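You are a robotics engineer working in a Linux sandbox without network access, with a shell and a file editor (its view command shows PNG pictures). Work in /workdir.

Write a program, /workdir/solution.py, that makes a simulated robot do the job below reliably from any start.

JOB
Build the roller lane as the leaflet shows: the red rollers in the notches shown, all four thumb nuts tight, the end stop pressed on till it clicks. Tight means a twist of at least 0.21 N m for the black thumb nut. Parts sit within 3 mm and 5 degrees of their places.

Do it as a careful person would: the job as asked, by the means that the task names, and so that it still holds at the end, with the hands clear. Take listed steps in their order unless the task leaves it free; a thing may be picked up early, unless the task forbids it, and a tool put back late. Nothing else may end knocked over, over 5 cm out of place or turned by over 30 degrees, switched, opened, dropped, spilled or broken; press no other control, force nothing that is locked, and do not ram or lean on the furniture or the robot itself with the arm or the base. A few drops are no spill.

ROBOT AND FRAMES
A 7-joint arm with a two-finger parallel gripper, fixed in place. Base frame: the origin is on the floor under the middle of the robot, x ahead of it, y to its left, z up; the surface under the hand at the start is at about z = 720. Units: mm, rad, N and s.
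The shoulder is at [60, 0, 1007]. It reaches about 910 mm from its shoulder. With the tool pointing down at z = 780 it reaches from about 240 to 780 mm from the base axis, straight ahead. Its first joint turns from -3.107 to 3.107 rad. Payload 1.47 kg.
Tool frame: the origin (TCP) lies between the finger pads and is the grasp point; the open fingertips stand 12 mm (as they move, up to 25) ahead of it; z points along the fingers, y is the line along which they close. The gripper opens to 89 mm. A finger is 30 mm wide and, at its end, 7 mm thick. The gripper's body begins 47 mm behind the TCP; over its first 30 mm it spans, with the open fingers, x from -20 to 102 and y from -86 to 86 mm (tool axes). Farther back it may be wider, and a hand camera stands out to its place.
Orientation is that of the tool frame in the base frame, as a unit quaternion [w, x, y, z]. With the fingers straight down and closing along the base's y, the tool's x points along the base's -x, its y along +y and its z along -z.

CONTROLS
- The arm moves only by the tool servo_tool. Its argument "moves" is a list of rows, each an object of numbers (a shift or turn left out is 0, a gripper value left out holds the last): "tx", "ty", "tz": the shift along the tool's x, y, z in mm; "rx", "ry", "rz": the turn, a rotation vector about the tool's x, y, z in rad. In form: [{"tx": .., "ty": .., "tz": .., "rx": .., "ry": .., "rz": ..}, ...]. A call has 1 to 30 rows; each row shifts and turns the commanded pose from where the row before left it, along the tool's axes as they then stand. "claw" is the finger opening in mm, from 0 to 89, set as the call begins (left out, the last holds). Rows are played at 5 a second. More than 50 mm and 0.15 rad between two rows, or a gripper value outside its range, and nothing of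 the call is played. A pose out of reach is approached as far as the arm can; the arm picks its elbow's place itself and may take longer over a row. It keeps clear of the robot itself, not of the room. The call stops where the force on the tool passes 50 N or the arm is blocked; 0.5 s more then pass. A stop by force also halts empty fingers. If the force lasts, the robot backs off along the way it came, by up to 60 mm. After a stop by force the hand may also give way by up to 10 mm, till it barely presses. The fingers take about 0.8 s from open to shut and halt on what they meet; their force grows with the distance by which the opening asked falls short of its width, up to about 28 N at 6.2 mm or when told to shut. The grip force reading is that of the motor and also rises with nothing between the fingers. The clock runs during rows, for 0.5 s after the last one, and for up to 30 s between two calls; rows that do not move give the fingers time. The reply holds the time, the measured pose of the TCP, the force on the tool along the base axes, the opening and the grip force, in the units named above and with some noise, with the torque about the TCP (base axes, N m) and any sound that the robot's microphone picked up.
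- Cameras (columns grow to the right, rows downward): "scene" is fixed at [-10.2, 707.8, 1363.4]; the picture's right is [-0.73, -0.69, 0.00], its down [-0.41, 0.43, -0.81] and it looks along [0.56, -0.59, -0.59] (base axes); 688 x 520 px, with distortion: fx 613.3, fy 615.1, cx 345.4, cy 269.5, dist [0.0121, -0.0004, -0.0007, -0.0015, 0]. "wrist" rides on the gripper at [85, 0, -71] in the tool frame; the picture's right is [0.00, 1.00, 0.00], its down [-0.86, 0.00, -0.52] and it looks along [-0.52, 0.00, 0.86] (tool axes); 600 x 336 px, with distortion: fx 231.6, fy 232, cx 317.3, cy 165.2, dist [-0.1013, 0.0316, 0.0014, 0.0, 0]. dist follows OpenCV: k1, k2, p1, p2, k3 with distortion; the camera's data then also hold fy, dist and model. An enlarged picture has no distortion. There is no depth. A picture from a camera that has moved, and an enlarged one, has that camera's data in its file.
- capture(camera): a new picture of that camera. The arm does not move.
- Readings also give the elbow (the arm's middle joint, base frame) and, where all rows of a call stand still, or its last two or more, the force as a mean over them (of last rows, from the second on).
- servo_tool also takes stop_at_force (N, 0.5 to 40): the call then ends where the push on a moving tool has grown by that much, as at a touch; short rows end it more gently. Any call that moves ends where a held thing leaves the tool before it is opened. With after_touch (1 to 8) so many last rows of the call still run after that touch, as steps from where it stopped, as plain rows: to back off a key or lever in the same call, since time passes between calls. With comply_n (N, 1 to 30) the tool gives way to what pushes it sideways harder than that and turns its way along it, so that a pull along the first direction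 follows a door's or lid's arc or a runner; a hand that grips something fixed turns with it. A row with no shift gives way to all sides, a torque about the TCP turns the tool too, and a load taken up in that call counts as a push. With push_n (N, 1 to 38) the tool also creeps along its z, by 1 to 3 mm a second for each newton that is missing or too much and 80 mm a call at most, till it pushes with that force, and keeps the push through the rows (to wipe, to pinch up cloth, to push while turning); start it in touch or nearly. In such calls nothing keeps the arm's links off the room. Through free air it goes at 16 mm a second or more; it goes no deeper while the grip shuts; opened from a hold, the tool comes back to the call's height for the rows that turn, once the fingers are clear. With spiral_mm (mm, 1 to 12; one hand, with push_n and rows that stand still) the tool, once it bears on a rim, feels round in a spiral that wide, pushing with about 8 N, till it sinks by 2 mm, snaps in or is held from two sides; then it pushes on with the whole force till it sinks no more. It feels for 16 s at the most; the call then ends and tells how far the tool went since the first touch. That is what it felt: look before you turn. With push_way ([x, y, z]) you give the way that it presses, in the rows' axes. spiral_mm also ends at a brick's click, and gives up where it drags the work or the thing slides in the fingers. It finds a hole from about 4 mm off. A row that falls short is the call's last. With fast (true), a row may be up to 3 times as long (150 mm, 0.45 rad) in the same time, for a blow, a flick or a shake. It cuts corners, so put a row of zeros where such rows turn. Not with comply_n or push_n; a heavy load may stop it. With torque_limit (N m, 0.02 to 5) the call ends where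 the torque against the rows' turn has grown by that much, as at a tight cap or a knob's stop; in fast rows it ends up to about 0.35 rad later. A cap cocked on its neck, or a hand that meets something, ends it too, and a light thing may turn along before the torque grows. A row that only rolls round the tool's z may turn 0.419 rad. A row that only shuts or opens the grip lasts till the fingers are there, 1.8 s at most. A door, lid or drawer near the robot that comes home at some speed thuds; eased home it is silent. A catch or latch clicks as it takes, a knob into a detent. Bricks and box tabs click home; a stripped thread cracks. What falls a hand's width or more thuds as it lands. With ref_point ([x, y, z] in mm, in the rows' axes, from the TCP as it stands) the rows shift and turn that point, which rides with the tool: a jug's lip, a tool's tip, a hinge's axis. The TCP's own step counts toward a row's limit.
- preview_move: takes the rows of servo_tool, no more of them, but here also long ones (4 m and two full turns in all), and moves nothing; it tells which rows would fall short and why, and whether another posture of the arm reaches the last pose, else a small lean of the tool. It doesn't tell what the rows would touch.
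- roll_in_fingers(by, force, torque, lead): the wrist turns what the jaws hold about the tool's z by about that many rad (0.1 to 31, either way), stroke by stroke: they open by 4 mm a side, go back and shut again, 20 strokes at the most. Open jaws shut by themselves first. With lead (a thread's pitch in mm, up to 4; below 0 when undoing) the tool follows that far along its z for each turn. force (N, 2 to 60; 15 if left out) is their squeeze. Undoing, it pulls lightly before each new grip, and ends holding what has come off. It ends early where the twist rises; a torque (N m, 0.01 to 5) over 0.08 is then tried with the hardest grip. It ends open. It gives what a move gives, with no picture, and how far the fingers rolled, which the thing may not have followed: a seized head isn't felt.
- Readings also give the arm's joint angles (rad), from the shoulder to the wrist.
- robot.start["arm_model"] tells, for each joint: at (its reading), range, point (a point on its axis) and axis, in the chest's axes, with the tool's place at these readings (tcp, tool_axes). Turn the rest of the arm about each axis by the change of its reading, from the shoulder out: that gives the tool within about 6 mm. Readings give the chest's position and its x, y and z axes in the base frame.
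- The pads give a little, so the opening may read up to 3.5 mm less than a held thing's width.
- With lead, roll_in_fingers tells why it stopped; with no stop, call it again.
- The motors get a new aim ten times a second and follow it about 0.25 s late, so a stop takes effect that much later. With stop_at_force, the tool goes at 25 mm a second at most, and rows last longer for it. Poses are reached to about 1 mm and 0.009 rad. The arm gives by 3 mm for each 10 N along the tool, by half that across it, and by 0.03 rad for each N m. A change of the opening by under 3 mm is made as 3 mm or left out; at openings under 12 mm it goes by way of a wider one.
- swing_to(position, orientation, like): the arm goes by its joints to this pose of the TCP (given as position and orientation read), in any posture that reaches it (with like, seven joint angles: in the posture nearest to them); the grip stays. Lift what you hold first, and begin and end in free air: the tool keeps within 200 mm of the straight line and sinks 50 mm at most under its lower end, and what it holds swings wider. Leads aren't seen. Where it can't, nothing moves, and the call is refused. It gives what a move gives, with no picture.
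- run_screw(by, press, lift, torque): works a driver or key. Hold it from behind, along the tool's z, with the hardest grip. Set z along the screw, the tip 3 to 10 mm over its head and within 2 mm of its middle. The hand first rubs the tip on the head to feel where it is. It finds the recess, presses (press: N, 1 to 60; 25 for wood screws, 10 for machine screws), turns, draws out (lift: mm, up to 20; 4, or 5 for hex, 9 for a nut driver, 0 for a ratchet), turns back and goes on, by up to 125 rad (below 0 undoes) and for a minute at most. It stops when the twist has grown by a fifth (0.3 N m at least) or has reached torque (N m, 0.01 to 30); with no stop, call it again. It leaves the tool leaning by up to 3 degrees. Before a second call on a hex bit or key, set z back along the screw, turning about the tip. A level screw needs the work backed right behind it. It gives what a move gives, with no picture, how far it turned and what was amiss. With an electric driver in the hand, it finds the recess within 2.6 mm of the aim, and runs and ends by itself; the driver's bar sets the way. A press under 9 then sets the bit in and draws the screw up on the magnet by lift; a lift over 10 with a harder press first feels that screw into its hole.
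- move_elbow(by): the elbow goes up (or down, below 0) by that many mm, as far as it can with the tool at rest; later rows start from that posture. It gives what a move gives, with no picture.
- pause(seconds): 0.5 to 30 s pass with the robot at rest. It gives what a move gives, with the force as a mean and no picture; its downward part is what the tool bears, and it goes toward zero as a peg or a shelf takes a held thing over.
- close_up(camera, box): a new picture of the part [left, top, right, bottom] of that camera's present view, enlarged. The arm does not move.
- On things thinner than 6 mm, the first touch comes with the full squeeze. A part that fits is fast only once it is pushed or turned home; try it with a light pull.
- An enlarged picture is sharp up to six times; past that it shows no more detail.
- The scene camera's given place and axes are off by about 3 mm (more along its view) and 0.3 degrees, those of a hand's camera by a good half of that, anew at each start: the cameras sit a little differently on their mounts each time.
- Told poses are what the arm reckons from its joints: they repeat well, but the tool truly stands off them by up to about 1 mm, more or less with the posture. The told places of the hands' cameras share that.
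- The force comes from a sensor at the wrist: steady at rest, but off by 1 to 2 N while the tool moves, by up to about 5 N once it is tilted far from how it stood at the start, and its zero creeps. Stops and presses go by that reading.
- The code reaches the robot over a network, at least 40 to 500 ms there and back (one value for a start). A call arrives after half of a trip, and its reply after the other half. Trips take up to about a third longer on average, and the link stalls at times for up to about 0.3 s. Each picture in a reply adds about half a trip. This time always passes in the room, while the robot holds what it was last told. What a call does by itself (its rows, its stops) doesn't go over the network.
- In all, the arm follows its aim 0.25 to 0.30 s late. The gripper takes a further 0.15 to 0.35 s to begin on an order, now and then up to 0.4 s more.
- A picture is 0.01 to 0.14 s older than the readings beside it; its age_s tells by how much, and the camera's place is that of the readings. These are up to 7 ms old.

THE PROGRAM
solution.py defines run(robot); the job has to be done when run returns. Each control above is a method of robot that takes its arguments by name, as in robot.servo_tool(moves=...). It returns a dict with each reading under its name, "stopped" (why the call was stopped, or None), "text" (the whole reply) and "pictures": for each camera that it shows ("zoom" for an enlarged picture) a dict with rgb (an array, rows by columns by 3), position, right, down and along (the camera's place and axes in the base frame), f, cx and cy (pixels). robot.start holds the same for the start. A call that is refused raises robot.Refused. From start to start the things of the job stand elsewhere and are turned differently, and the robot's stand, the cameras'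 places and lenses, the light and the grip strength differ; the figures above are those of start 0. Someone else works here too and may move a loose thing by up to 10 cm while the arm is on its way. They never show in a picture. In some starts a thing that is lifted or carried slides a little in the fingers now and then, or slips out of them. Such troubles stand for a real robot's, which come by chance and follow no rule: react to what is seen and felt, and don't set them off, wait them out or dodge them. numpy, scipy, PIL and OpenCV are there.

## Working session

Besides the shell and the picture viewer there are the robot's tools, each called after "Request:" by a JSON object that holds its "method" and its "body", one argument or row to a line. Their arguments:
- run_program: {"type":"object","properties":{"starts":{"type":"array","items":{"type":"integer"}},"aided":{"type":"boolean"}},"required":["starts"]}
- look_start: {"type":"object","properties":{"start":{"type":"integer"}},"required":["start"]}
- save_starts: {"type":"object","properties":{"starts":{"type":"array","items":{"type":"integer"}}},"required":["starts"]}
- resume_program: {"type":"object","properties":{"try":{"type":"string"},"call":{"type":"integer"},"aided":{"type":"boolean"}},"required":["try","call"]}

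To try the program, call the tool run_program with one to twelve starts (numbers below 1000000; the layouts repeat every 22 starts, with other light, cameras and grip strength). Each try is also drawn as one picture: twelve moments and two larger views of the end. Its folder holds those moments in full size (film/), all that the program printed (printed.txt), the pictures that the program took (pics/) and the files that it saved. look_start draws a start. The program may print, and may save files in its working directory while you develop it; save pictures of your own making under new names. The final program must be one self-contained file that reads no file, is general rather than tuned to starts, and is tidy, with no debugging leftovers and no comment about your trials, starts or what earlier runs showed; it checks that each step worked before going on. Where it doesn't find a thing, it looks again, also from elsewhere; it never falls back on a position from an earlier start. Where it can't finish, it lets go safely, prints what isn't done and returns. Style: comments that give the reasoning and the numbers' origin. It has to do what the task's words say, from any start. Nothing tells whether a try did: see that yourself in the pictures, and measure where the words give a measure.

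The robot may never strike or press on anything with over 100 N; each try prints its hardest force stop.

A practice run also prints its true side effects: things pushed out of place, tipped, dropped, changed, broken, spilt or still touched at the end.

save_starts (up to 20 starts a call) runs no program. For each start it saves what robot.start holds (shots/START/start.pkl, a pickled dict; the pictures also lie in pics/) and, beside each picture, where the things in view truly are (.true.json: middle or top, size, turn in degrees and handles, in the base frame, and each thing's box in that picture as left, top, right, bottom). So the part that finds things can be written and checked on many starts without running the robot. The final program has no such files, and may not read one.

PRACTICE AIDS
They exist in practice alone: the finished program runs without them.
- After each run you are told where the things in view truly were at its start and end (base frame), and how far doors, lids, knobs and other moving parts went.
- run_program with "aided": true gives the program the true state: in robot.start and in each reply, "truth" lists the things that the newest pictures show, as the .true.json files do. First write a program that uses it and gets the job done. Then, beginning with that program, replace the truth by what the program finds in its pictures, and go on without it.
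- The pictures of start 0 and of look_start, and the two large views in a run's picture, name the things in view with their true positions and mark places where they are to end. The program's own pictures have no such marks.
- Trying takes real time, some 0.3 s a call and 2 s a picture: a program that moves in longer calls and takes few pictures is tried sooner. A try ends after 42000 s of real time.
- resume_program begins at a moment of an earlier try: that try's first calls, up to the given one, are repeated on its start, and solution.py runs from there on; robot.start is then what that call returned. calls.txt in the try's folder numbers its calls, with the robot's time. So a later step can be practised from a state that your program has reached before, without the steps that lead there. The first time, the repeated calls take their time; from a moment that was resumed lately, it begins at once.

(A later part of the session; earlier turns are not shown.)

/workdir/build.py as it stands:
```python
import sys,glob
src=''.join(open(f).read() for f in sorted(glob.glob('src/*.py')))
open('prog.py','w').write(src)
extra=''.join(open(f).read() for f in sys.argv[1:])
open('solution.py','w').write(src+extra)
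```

View /workdir/v/ends.png

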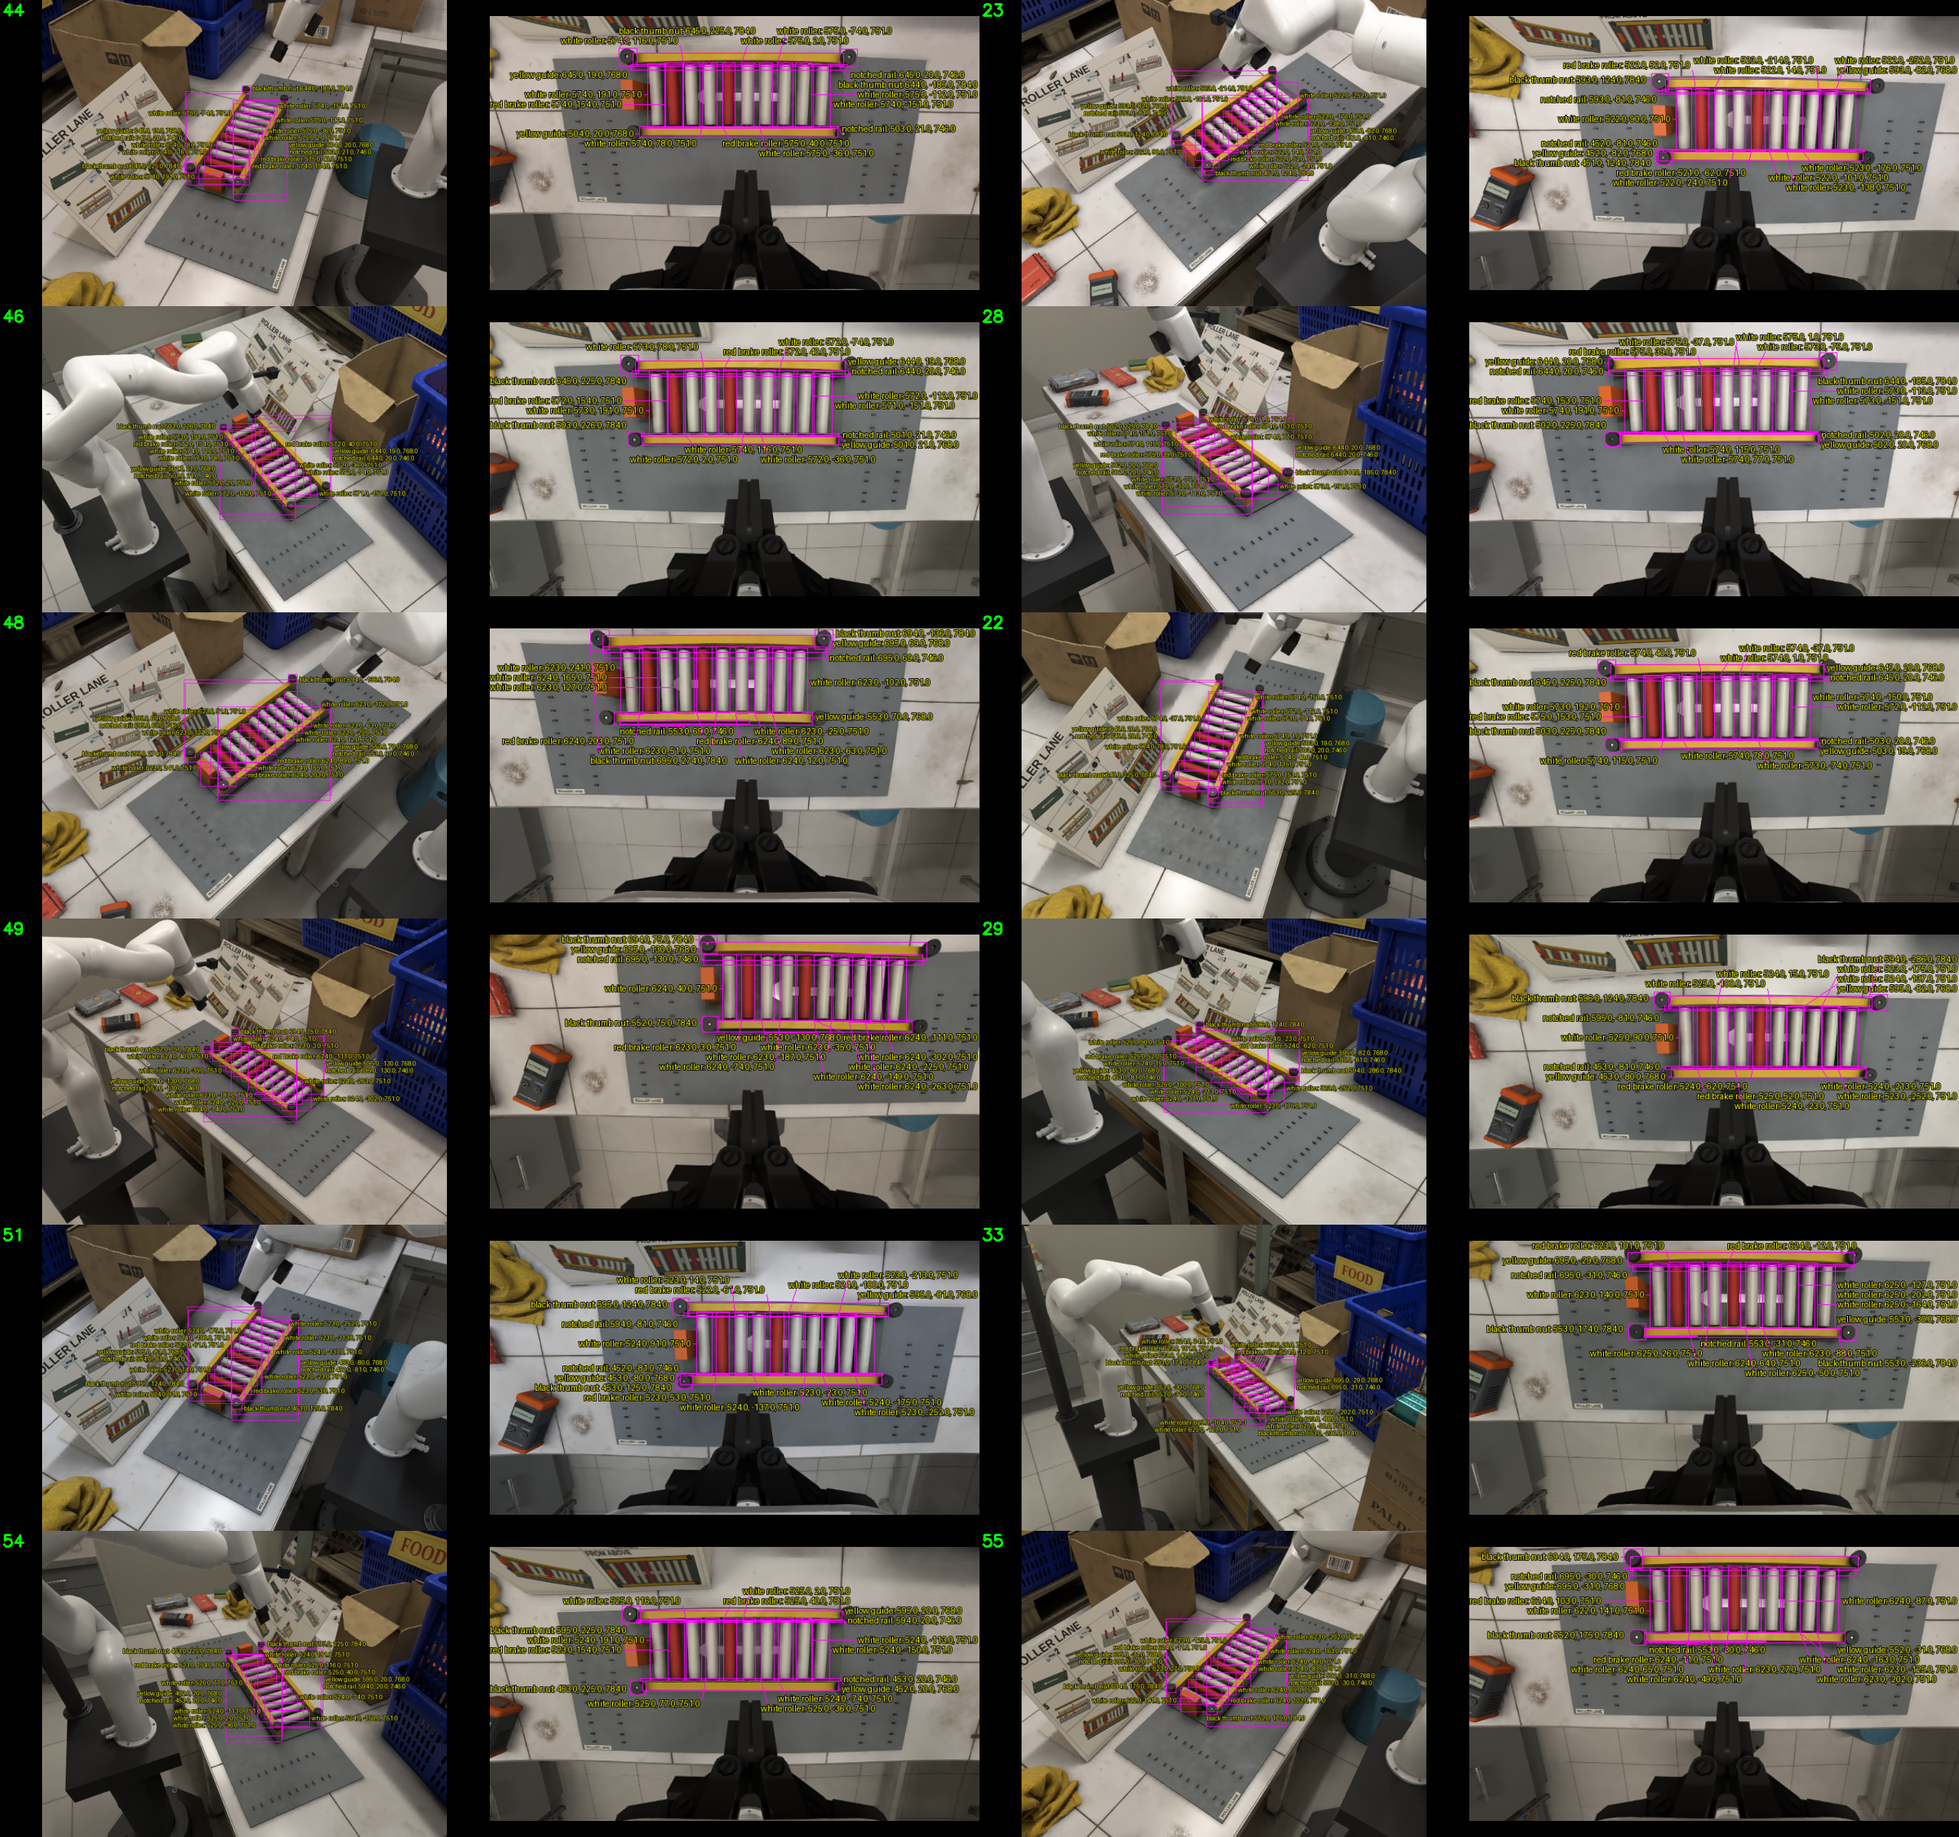

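```bash
cd /workdir && grep -n "SETBACK" runs/038_start44/trace.txt runs/038_start54/trace.txt | cut -c1-200; python3 - <<'E'
import re
L=open('/workdir/runs/038_start44/trace.txt').read().split('\n')
i=[k for k,l in enumerate(L) if 'no room to set' in l][0]
print('\n'.join(l[:230] for l in L[i-14:i+12]))
E
grep "roll_in" runs/038_start46/trace.txt | sed 's/pos.*M //' | cut -c1-260 | head -20
```

```text
runs/038_start44/trace.txt:66: 224.9   415   !! SETBACK it slipped out of the fingers
runs/038_start44/trace.txt:283: 841.6  1272  !! SETBACK the hand has no room to set it down
runs/038_start54/trace.txt:156: 457.7   705  !! SETBACK it slipped out of the fingers
runs/038_start54/trace.txt:286: 848.3  1211   !! SETBACK it slipped out of the fingers
runs/038_start54/trace.txt:461:2008.4  4083   !! SETBACK the arm was stopped (stopped in row 21: the held thing left the tool; the commanded pose is now the measured one)
runs/038_start54/trace.txt:463:2010.2  4085  !! SETBACK it slipped out of the fingers
 789.2  1211  inspect guide [ -0.4  197.43   2.29] tilt 0.00 q 1.00 call 426
 796.7  1217   fit inspect guide views [133, 134] q 1.00 [1. 1.] moved [-0.01  0.15 -0.92] [11.9 -1.7 -2.3]
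 796.7  1217  pick guide [ -0.41 197.58   1.36] tilt 0.01 q 1.00   call 430
 799.8  1220   fit pick guide views [133, 134, 135] q 0.95 [1.   1.   0.91] moved [0.03 0.05 0.46] [ 1.9 -0.5  0.9]
 800.9  1223   . servo_tool {'stop_at_force': 5.0} pos [376.2, 19.3, 758.4] F [-0.2, -0.5, 0.2] M [0.07, -0.02, 0.0] op 31.6 stopped: None {"joints allow a turn about the tool's z of": [5.411, -2.269]}
 808.9  1233   held [ 0.58  0.   25.5 ] x [ 1. -0. -0.] z [-0.  0. -1.] open 16.0 lean [0.   0.01 0.  ] joints [ 1.03 -0.32 -1.05  2.76 -0.48  0.61 -1.16] model roll -1.51
 812.4  1237  measure_hold call 438
 812.4  1238   fit measure_hold guide views [136] q 0.89 [0.89] moved [-0.   -0.36  0.21] [ 0.5 -5.5  0.4]
 812.4  1238   fit measure_hold guide views [136] q 0.98 [0.98] moved [ 2.5  -0.93  4.93] [  1.5 -36.4  -1.9]
 812.4  1238   held [ 3.07  0.93 20.57] x [ 1.    0.   -0.04] z [-0.04  0.   -1.  ] open 16.0 lean [0. 0. 0.] joints [ 0.72  0.7  -0.86  1.67  0.59  1.05 -1.9 ] model roll -1.54
 812.4  1239  fit check_lane lane views [137] q 0.82 [0.82] moved [ 1.03 -0.68 -0.  ] [ 0.  -0.   0.5]
 812.4  1239  measure_lane call 440
 841.6  1272   fit measure_lane lane views [138, 139, 140, 141] q 0.69 [0.66 0.74 0.66 0.68] moved [-0.35 -0.05 -0.  ] [-0.  -0.  -0.6]
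 841.6  1272   fit measure_lane lane views [138, 139, 140, 141] q 0.87 [0.98 1.   0.52 0.96] moved [-0.36  0.05 -0.  ] [-0. -0. -2.]
 841.6  1272  !! SETBACK the hand has no room to set it down
 841.6  1272 recover call 450
 843.5  1274  set_down  call 451
 847.3  1286   . servo_tool {'stop_at_force': 4.0} pos [375.7, 17.3, 758.2] F [-0.8, -0.7, 1.1] M [0.03, -0.05, 0.01] op 16.0 stopped: stopped in row 14: the force on the tool changed by as much as was asked; the commanded pose no
 854.8  1291  straighten call 456
 861.9  1296  measure_lane call 459
 874.4  1307   fit measure_lane lane views [142, 143, 144, 145] q 0.81 [0.87 0.89 0.68 0.81] moved [ 0.53 -0.25 -0.  ] [-0.  -0.   1.9]
 874.4  1307   fit measure_lane lane views [142, 143, 144, 145] q 0.86 [0.79 0.86 0.84 1.  ] moved [ 0.11 -0.09 -0.  ] [-0.  -0.   1.7]
 874.4  1307  survey call 467
 896.0  1329   loose stop [392. -53.  29.] 0.99; guide [ -2. 198.   3.] 0.98; guide [-64. 274.  -3.] 0.98; nut [-331.  -52.    3.] 0.94; nut [-280. -123.   -2.] 0.89; nut [333. -53.   3.] 0.78; nut [282. -99.  -0.] 0.70
 896.0  1329 install guide [  0. -71.  36.] call 481
 896.0  1329  inspect guide [ -2.21 197.77   2.77] tilt 0.00 q 0.98 call 481
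 846.3  1429   . roll_in_fingers {'by': 31.0, 'lead': 1.0, 'torque': 0.3} [-0.08, -0.11, 0.01] op 42.0 stopped: None {'mean force': [-0.74, 0.43, 0.29], 'fingers rolled': 19.024, 'strokes': 7}
 917.3  1713   . roll_in_fingers {'by': 31.0, 'lead': 1.0, 'torque': 0.3} [-0.08, -0.13, 0.0] op 41.3 stopped: the twist at the wrist rose to the torque asked for {'mean force': [-0.73, 0.36, 0.29], 'fingers rolled': 18.151, 'strokes': 8}
 993.7  1793   . roll_in_fingers {'by': 1.0, 'lead': 1.0, 'torque': 0.3} [-0.07, -0.12, 0.0] op 41.3 stopped: the twist at the wrist rose to the torque asked for {'mean force': [-0.68, 0.46, 0.41], 'fingers rolled': 0.017, 'strokes': 2}
1071.7  2225   . roll_in_fingers {'by': 31.0, 'lead': 1.0, 'torque': 0.3} [-0.01, -0.05, 0.01] op 41.5 stopped: None {'mean force': [-0.63, -0.07, 0.48], 'fingers rolled': 19.199, 'strokes': 7}
1143.4  2572   . roll_in_fingers {'by': 31.0, 'lead': 1.0, 'torque': 0.3} [0.0, -0.08, 0.01] op 42.5 stopped: None {'mean force': [-0.63, -0.17, 0.57], 'fingers rolled': 19.199, 'strokes': 7}
1214.6  2618   . roll_in_fingers {'by': 31.0, 'lead': 1.0, 'torque': 0.3} [-0.03, -0.1, 0.0] op 42.5 stopped: the twist at the wrist rose to the torque asked for {'mean force': [-0.47, 0.09, 0.62], 'fingers rolled': 0.0, 'strokes': 2}
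1228.3  2664   . roll_in_fingers {'by': 1.0, 'lead': 1.0, 'torque': 0.3} [-0.01, -0.06, 0.01] op 41.3 stopped: the twist at the wrist rose to the torque asked for {'mean force': [-0.26, 0.03, 0.54], 'fingers rolled': 0.017, 'strokes': 2}
1315.3  3016   . roll_in_fingers {'by': 31.0, 'lead': 1.0, 'torque': 0.3} [0.04, -0.09, 0.0] op 41.3 stopped: None {'mean force': [-0.75, -0.25, 0.17], 'fingers rolled': 19.024, 'strokes': 7}
1385.9  3211   . roll_in_fingers {'by': 31.0, 'lead': 1.0, 'torque': 0.3} [0.11, -0.08, 0.01] op 41.5 stopped: None {'mean force': [-0.62, -0.75, 0.37], 'fingers rolled': 18.85, 'strokes': 7}
1455.4  3287   . roll_in_fingers {'by': 31.0, 'lead': 1.0, 'torque': 0.3} [0.08, -0.06, -0.01] op 42.5 stopped: the twist at the wrist rose to the torque asked for {'mean force': [-0.5, -0.7, 0.29], 'fingers rolled': 0.017, 'strokes': 2}
1469.9  3351   . roll_in_fingers {'by': 1.0, 'lead': 1.0, 'torque': 0.3} [0.04, -0.14, 0.0] op 42.5 stopped: None {'mean force': [-1.0, -0.43, 0.57], 'fingers rolled': 0.995, 'strokes': 1}
1480.8  3432   . roll_in_fingers {'by': 31.0, 'lead': 1.0, 'torque': 0.3} [0.06, -0.12, 0.0] op 41.5 stopped: the twist at the wrist rose to the torque asked for {'mean force': [-0.68, -0.39, 0.49], 'fingers rolled': 0.017, 'strokes': 2}
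1494.3  3508   . roll_in_fingers {'by': 1.0, 'lead': 1.0, 'torque': 0.3} [0.01, -0.08, 0.0] op 41.3 stopped: the twist at the wrist rose to the torque asked for {'mean force': [-0.52, -0.31, 0.19], 'fingers rolled': 0.017, 'strokes': 2}
1592.8  3884   . roll_in_fingers {'by': 31.0, 'lead': 1.0, 'torque': 0.3} [0.05, -0.08, 0.02] op 42.0 stopped: None {'mean force': [-0.46, -0.42, 0.52], 'fingers rolled': 18.85, 'strokes': 7}
1663.5  4132   . roll_in_fingers {'by': 31.0, 'lead': 1.0, 'torque': 0.3} [0.1, -0.07, 0.01] op 42.0 stopped: None {'mean force': [-0.49, -0.79, 0.47], 'fingers rolled': 18.85, 'strokes': 7}
1733.3  4173   . roll_in_fingers {'by': 31.0, 'lead': 1.0, 'torque': 0.3} [0.04, -0.04, 0.01] op 41.5 stopped: the twist at the wrist rose to the torque asked for {'mean force': [-0.42, -0.38, 0.61], 'fingers rolled': 0.454, 'strokes': 2}
1749.2  4218   . roll_in_fingers {'by': 1.0, 'lead': 1.0, 'torque': 0.3} [0.08, -0.09, 0.01] op 41.5 stopped: None {'mean force': [-0.61, -0.58, 0.76], 'fingers rolled': 0.977, 'strokes': 2}
1767.7  4278   . roll_in_fingers {'by': 31.0, 'lead': 1.0, 'torque': 0.3} [0.1, -0.05, 0.02] op 40.8 stopped: the twist at the wrist rose to the torque asked for {'mean force': [-0.18, -0.58, 0.43], 'fingers rolled': 1.1, 'strokes': 4}
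1794.5  4309   . roll_in_fingers {'by': 1.0, 'lead': 1.0, 'torque': 0.3} [0.1, -0.07, 0.01] op 41.3 stopped: the twist at the wrist rose to the torque asked for {'mean force': [-0.31, -0.8, 0.47], 'fingers rolled': 0.017, 'strokes': 2}
```

```bash
cd /workdir && python3 build.py && wc solution.py && grep -n -i -E "dev_|chaos|trace\.txt|pickle|open\(|truth" solution.py | head -20; python3 -c "import ast;ast.parse(open('solution.py').read());print('ok')"; ls runs | tail -5
```

```text
  2041  13485 106588 solution.py
ok
038_start48
038_start49
038_start51
038_start54
038_start55
```

```bash
cd /workdir && sed -n 1,420p solution.py
```

```text
"""Builds the roller lane as its leaflet shows.

Every part is found in the wrist camera's pictures by fitting its outline, picked up, measured
again in the fingers and set into the lane under a force guard. The base plate lies loose, so
it is measured anew as the work goes on. Units: mm, rad, N. Poses are 4 x 4 matrices.
"""
import collections
import copy
import functools
import itertools
import re

import cv2
import numpy as np
from scipy import ndimage
from scipy.spatial.transform import Rotation

# ---------------------------------------------------------------------------------------------
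# The kit. Sizes are triangulated from close-ups. The lane's frame has its origin in the middle
# of the plate's top, x along the arrow and z up; a part's frame is in the middle of its box.
# ---------------------------------------------------------------------------------------------
TABLE = 720.0                       # from the task; refined when the plate is measured
MAT, PLATE = 6.0, 6.0               # thickness of the mat, and of the plate that lies on it
MAT_HALF, MAT_Y = (420.0, 171.5), 82.0      # the mat's size, and its middle as the kit is laid out
PLATE_HALF = (224.6, 81.3)
ARROW = [(101.1, 0), (60.4, 25.4), (60.4, 8.7), (-100.3, 8.7), (-100.3, -8.7), (60.4, -8.7),
         (60.4, -25.4)]
STUD_X, STUD_Y, STUD_TOP = 205.0, 71.0, 59.7
STUDS = [(STUD_X, STUD_Y), (-STUD_X, STUD_Y), (-STUD_X, -STUD_Y), (STUD_X, -STUD_Y)]
THREAD = 6.0                        # a nut's way down from where its thread takes; the pitch is 1
TAB_X, TAB_HALF = 205.0, (5.8, 11.7, 9.2)
NOTCHES = 171.0 - 38.0 * np.arange(10)      # counted from the end stop
# Half of a notch seen from the side, from its chamfered mouth down: (x, z) in the rail's frame.
NOTCH = [(5.3, 14.0), (3.6, 12.0), (3.6, 2.3)]
AXLE_Z = 19.3                       # a seated roller's axis over the plate
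HOLE = 4.0                          # radius of the bars' holes; a stud's is 3
SLEEVE, PIN = 59.0, 3.0             # a roller's half length without its pins; their radius
NUT_HEAD = (-2.4, 8.25)             # the knurled head's extent along the nut's axis
COLLAR = 8.0                        # radius of the collar under that head
HALF = {'rail': (220.0, 8.0, 14.0), 'guide': (220.0, 8.0, 8.0), 'white': (77.0, 12.0, 12.0),
        'red': (77.0, 12.0, 12.0), 'nut': (14.0, 14.0, 8.25), 'stop': (12.0, 28.0, 33.0)}
KIT = {'rail': 2, 'guide': 2, 'red': 2, 'stop': 1, 'white': 8, 'nut': 4}
BARS, ROLLERS = ('rail', 'guide'), ('white', 'red')
NAMES = {'rail': 'notched rail', 'guide': 'yellow guide', 'white': 'white roller',
         'red': 'red roller', 'nut': 'thumb nut', 'stop': 'end stop'}
PANEL_HALF = (92.5, 33.5)           # the plate as the leaflet draws it from above
LEAFLET = ((-315, -50, 0), (110, 250, 0))   # the sheet's corners from that drawing's middle

UP = np.array([0.0, 0.0, 1.0])


class Setback(Exception):
    """A step did not work, but may be tried again."""


class OutOfReach(Setback):
    """The arm cannot follow a way from its present posture."""


class GivenUp(Exception):
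    """A step has failed too often."""


class Part:
    """A thing of a kind at a pose. Its quality is the share of its outline that was seen there."""

    def __init__(self, kind, where):
        self.kind, self.pose, self.quality = kind, where, 0.0

    @property
    def middle(self):
        return self.pose[:3, 3]

    @property
    def fallen(self):
        """Whether it is a bar that lies on its side or upside down."""
        return self.kind in BARS and self.pose[2, 2] < 0.7

    def at(self, where):
        moved = copy.copy(self)
        moved.pose = where
        return moved

    def outline(self, eye):
        return OUTLINES[self.kind](self, eye)

    def corners(self, margin=0.0):
        half = np.add(HALF[self.kind], margin)
        return carry(self.pose, box_points(-half, half))

    def surface(self):
        return carry(self.pose, surface_of(self.kind))

    def gap_to(self, points):
        """How far points lie outside the part's box; below 0 inside it."""
        return (np.abs(carry(inverse(self.pose), points)) - HALF[self.kind]).max(axis=-1)

    def hides(self, points, eye):
        """Whether the part's box stands between points and an eye."""
        start = carry(inverse(self.pose), points)
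        sight = carry(inverse(self.pose), eye) - start + 1e-9
        half = np.array(HALF[self.kind])
        shares = np.sort([(side * half - start) / sight for side in (1, -1)], axis=0)
        return np.maximum(shares[0].max(axis=1), 0.005) < shares[1].min(axis=1)


# ---------------------------------------------------------------------------------------------
# Geometry
# ---------------------------------------------------------------------------------------------
def turn(*vector):
    """The rotation matrix of a rotation vector."""
    return cv2.Rodrigues(np.ravel(vector).astype(float))[0]


def turn_vector(rotation):
    return Rotation.from_matrix(rotation).as_rotvec()


def turn_onto(a, b):
    """The smallest rotation that takes the unit vector a to b."""
    axis = np.cross(a, b)
    return turn(unit(axis) * np.arctan2(np.linalg.norm(axis), a @ b))


def unit(vector):
    return vector / (np.linalg.norm(vector, axis=-1, keepdims=True) + 1e-12)


def angle_between(a, b):
    return np.arccos(np.clip(a @ b, -1, 1))


def wrap(angle):
    return (angle + np.pi) % (2 * np.pi) - np.pi


def heading(vector):
    return np.arctan2(vector[1], vector[0])


def pose(position=(0, 0, 0), rotation=np.eye(3)):
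    result = np.eye(4)
    result[:3, :3], result[:3, 3] = rotation, position
    return result


def turned(*vector):
    return pose(rotation=turn(*vector))


def inverse(where):
    return pose(-where[:3, :3].T @ where[:3, 3], where[:3, :3].T)


def carry(where, points):
    """Points given in the frame `where`, in its parent frame."""
    return np.asarray(points, float) @ where[:3, :3].T + where[:3, 3]


def shifted(where, shift):
    return pose(where[:3, 3] + shift, where[:3, :3])


def raised(where, height):
    return shifted(where, UP * height)


def backed(tool, distance):
    """A tool pose drawn back along the fingers."""
    return shifted(tool, -distance * tool[:3, 2])


def box_points(low, high, spacing=1e9):
    """A grid of points on the faces of a box; without a spacing, its corners."""
    axes = [np.linspace(a, b, int(np.ceil(abs(b - a) / spacing)) + 1) for a, b in zip(low, high)]
    grid = np.array(list(itertools.product(*axes)))
    return grid[((grid == low) | (grid == high)).any(axis=1)]


def tube_points(radius, low, high):
    """Points on a cylinder about z."""
    return np.vstack([ring(0, 0, z, radius, int(2 * radius))[:, :3]
                      for z in np.linspace(low, high, int((high - low) / 4) + 2)])


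@functools.lru_cache(None)
def surface_of(kind):
    """Points about 4 mm apart on a part, for keeping the hand clear of it."""
    half = np.array(HALF[kind])
    if kind in ROLLERS:
        return np.vstack([tube_points(half[1], -SLEEVE, SLEEVE),
                          tube_points(PIN, -half[0], half[0])])[:, [2, 0, 1]]
    if kind == 'nut':
        return np.vstack([tube_points(half[0], *NUT_HEAD), tube_points(COLLAR, -half[2], half[2])])
    return box_points(-half, half, 4.0)


# ---------------------------------------------------------------------------------------------
# The hand's shape in the tool frame, measured in the scene camera's pictures
# ---------------------------------------------------------------------------------------------
def tip_reach(opening):
    """How far the fingertips stand ahead of the TCP (found by touching a flat top)."""
    return np.interp(opening, (0, 16, 28, 35, 50, 70, 89),
                     (24.6, 25.2, 25.0, 24.6, 22.8, 18.8, 12.3))


@functools.lru_cache(None)
def hand_boxes(opening):
    """The hand's half at y > 0 as boxes (low, high), and the corners of both halves' boxes."""
    tip, pad = tip_reach(opening), opening / 2
    link = np.linspace((0, pad + 12, tip - 44), (0, pad + 42, tip - 66), 5)
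    boxes = np.array([((-15, pad, tip - 40), (15, pad + 7, tip)),               # pad
                      ((-9, pad + 7, tip - 40), (9, pad + 12.5, tip - 9)),      # rib on its back
                      ((-14, pad - 2, tip - 66), (14, pad + 14, tip - 42)),     # inner link
                      *((joint - (11, 7, 7), joint + (11, 7, 7)) for joint in link),
                      ((-25, 0, -100), (25, 50, -47)),          # body
                      ((-42, 0, -230), (42, 52, -100)),         # upper body
                      ((25, 0, -98), (102, 15, -60)),           # camera
                      ((-62, 0, -112), (-25, 17, -72)),         # box on the hand's back
                      ((-60, 0, -300), (60, 60, -230))], float)     # the arm's last joints
    return boxes, np.array([box_points(*box) * (1, side, 1) for box in boxes for side in (1, -1)])


# ---------------------------------------------------------------------------------------------
# Pictures
# ---------------------------------------------------------------------------------------------
def told_pose(picture):
    """A picture's camera as told: x to the right, y down, z along the view."""
    axes = np.array([picture['right'], picture['down'], picture['along']], float).T
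    return pose(picture['position'], Rotation.from_matrix(axes).as_matrix())


class Camera:
    """What stays the same in all pictures of one camera: its mounting error and colour cast."""

    def __init__(self, picture):
        self.lens = picture
        self.error = np.eye(4)
        # The brightest greyish pixels are the white table; they give the white balance.
        pixels = cv2.blur(picture['rgb'].astype(np.float32), (5, 5)).reshape(-1, 3)
        low, high = pixels.min(axis=1), pixels.max(axis=1)
        grey = pixels[(low > 0.75 * high) & (high < 250)]
        white = np.median(grey[grey.sum(axis=1) >= np.percentile(grey.sum(axis=1), 70)], axis=0)
        self.gains = (200.0 / white).astype(np.float32)


class View:
    """One picture, with the means to go between its pixels and the base frame."""

    def __init__(self, picture, camera, tool=None, opening=None):
        self.camera, self.tool = camera, tool
        self.told = told_pose(picture)
        self.image = picture['rgb'].astype(np.float32) * camera.gains
        self.size = np.array(self.image.shape[1::-1])
        self.focal = np.array([picture['f'], picture.get('fy', picture['f'])])
        self.centre = np.array([picture['cx'], picture['cy']])
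        self.distortion = np.array(picture.get('dist', np.zeros(5)), float)
        self.smoothed = {}
        self.free = np.ones(self.image.shape[:2], np.uint8)
        for corners in hand_boxes(round(opening))[1][:18] if tool is not None else ():
            self.hide(carry(tool, corners))             # the fingers and the body

    def hide(self, corners):
        """Leaves out of account what lies behind a convex thing."""
        ends = np.array(list(itertools.combinations(corners, 2)))
        pixels, depth = self.project(np.vstack(np.linspace(ends[:, 0], ends[:, 1], 12)))
        if (depth > 10).any():
            hull = cv2.convexHull(np.clip(pixels[depth > 10], -9999, 9999).astype(np.int32))
            cv2.fillConvexPoly(self.free, hull, 0)

    @property
    def pose(self):
        return self.told @ self.camera.error

    @property
    def eye(self):
        return self.pose[:3, 3]

    def project(self, points):
        """The pixels and depths of points, by OpenCV's lens model."""
        local = carry(inverse(self.pose), points)
        depth = local[..., 2]
        x, y = np.moveaxis(np.clip(local[..., :2] / np.maximum(depth, 1)[..., None], -9, 9), -1, 0)
        k1, k2, p1, p2, k3 = self.distortion
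        square = np.minimum(x * x + y * y, 4.0)     # the model holds only within the picture
        gain = 1 + square * (k1 + square * (k2 + square * k3))
        bent = np.stack([x * gain + 2 * p1 * x * y + p2 * (square + 2 * x * x),
                         y * gain + 2 * p2 * x * y + p1 * (square + 2 * y * y)], axis=-1)
        return bent * self.focal + self.centre, depth

    def rays(self, pixels):
        plain = ((np.asarray(pixels, float) - self.centre) / self.focal).reshape(-1, 1, 2)
        plain = cv2.undistortPoints(plain, np.eye(3), self.distortion)[:, 0]
        return unit(np.c_[plain, np.ones(len(plain))] @ self.pose[:3, :3].T)

    def at_height(self, point, height):
        """Where the line of sight through a point reaches another height."""
        sight = point - self.eye
        return self.eye + sight * (height - self.eye[2]) / sight[2]

    def shows(self, points, margin=2):
        pixels, depth = self.project(points)
        inside = ((pixels >= margin) & (pixels <= self.size - 1 - margin)).all(axis=-1)
        u, v = np.moveaxis(np.clip(pixels, 0, self.size - 1).astype(int), -1, 0)
        return inside & (depth > 10) & (self.free[v, u] > 0)

    def sample(self, pixels, blur=0.7):
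        """The colours at pixels, from the picture smoothed by about `blur` pixels."""
        level = max(0, int(round(2 * np.log2(blur / 0.7))))
        if level not in self.smoothed:
            self.smoothed[level] = cv2.GaussianBlur(self.image, (0, 0), 0.7 * 2 ** (level / 2))
        grid = pixels.astype(np.float32).reshape(len(pixels), -1, 2)
        colours = cv2.remap(self.smoothed[level], grid, None, cv2.INTER_LINEAR,
                            borderMode=cv2.BORDER_REPLICATE)
        return colours.reshape(pixels.shape[:-1] + (3,))

    def colours(self, points):
        """The colours at those of the points that show."""
        points = points[self.shows(points)]
        return self.sample(self.project(points)[0]) if len(points) else np.zeros((0, 3))

    def find_edges(self, points, tangents, reach):
        """Looks up to `reach` mm to both sides of outline points for the picture's edge.

        Gives for each point the edge's offset in pixels, its contrast, how the offset changes
        as the point moves (pixels per mm along the base axes), and the reach in pixels."""
        pixels, depth = self.project(points)
        along = unit(self.project(points + 0.2 * tangents)[0] - pixels)
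        across = along[:, ::-1] * (1, -1)
        span = max(2.0, reach * self.focal[0] / np.median(depth))
        blur = max(0.7, span / 7)
        step = max(0.5, blur / 2)
        offsets = step * np.arange(-int(span / step) - 3, int(span / step) + 4)
        grid = (pixels[:, None, None] + offsets[:, None, None] * across[:, None, None]
                + (np.arange(-2, 3) * max(1.0, blur))[:, None] * along[:, None, None])
        profile = self.sample(grid, blur).mean(axis=2)
        slope = np.linalg.norm(profile[:, 4:] - profile[:, :-4], axis=2)
        contrast = slope / (np.linalg.norm(profile, axis=2).mean(axis=1, keepdims=True) + 50)
        before, here, after = contrast[:, :-2], contrast[:, 1:-1], contrast[:, 2:]
        offsets = offsets[3:-3]
        # Of several edges, prefer the near one unless it is much the weaker.
        merit = np.sqrt(here) * ((here >= before) & (here > after)) * np.exp(-(offsets / span) ** 2)
        best = np.arange(len(points)), merit.argmax(axis=1)
        bend = np.minimum(before[best] - 2 * here[best] + after[best], -1e-9)
        offset = offsets[best[1]] + step * np.clip((before[best] - after[best]) / (2 * bend), -1, 1)
        change = np.stack([((self.project(points + 0.1 * axis)[0] - pixels) * across).sum(axis=1)
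                           for axis in np.eye(3)], axis=1) / 0.1
        return offset, here[best] * (merit[best] > 0), change, span


# ---------------------------------------------------------------------------------------------
# Outlines: the edges of a thing that show from an eye point, in the thing's own frame.
# A stroke is an array of rows (point, tangent).
# ---------------------------------------------------------------------------------------------
def line(a, b, spacing=4.0):
    a, b = np.array(a, float), np.array(b, float)
    count = max(2, int(np.linalg.norm(b - a) / spacing))
    points = a + np.outer((np.arange(count) + 1) / (count + 1), b - a)
    return np.c_[points, np.tile(unit(b - a), (count, 1))]


def polygon(corners, z, spacing=4.0):
    return [line((*a, z), (*b, z), spacing) for a, b in zip(corners, corners[1:] + corners[:1])]


def rectangle(x, y, half_x, half_y):
    return [(x + i * half_x, y + j * half_y) for i, j in ((1, 1), (-1, 1), (-1, -1), (1, -1))]


def level_corners(half):
    return np.c_[rectangle(0, 0, *half), np.zeros(4)]


def ring(x, y, z, radius, count):
    angles = np.arange(count) * 2 * np.pi / count
    cos, sin, zero = np.cos(angles), np.sin(angles), np.zeros(count)
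    return np.c_[x + radius * cos, y + radius * sin, z + zero, -sin, cos, zero]


def cylinder(eye, radius, low, high, count, spacing):
    """The two flanks of a cylinder about z, and what shows of its two rims."""
    aside = np.arccos(min(1.0, radius / max(np.hypot(*eye[:2]), 1e-6)))
    strokes = [line((radius * np.cos(a), radius * np.sin(a), low),
                    (radius * np.cos(a), radius * np.sin(a), high), spacing)
               for a in (heading(eye) - aside, heading(eye) + aside) if aside > 0]
    for z, faces_eye in ((low, eye[2] < low), (high, eye[2] > high)):
        rim = ring(0, 0, z, radius, count)
        strokes.append(rim[faces_eye | (rim[:, :2] @ eye[:2] > radius ** 2)])
    return strokes


def bar_outline(part, eye):
    """The face that lies uppermost: it alone stands out in any light."""
    length, width, top = HALF[part.kind]
    _, sideways, upward = part.pose[2, :3]
    notches = NOTCHES if part.kind == 'rail' and upward > -0.7 else []
    if abs(sideways) > 0.7:
        notch = NOTCH + [(-x, z) for x, z in NOTCH[::-1]]
        corners = rectangle(0, 0, length, top)
        corners[1:1] = [(at + x, z) for at in notches for x, z in notch]
        return np.vstack(polygon(corners, np.sign(sideways) * width))[:, [0, 2, 1, 3, 5, 4]]
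    top *= np.sign(upward)
    strokes = [ring(x, 0, top, HOLE, 16) for x in (-STUD_X, STUD_X)]
    ends = [length] + [x + side * NOTCH[0][0] for x in notches for side in (1, -1)] + [-length]
    for a, b in zip(ends[::2], ends[1::2]):
        strokes += polygon(rectangle((a + b) / 2, 0, (a - b) / 2, width), top)
    return np.vstack(strokes)


def roller_outline(part, eye):
    eye = eye[[1, 2, 0]]            # drawn about z, then turned to lie along x
    length, radius, _ = HALF[part.kind]
    strokes = cylinder(eye, radius, -SLEEVE, SLEEVE, 28, 4.0)
    for end in (-1, 1):
        pin = np.vstack(cylinder(eye, PIN, *sorted((end * (SLEEVE + 2), end * length)), 8, 3.0))
        if end * eye[2] > SLEEVE:
            strokes.append(pin)
        else:                       # of the far pin, only what the sleeve does not hide
            share = (end * SLEEVE - pin[:, 2]) / (eye[2] - pin[:, 2])
            passing = pin[:, :2] + share[:, None] * (eye[:2] - pin[:, :2])
```

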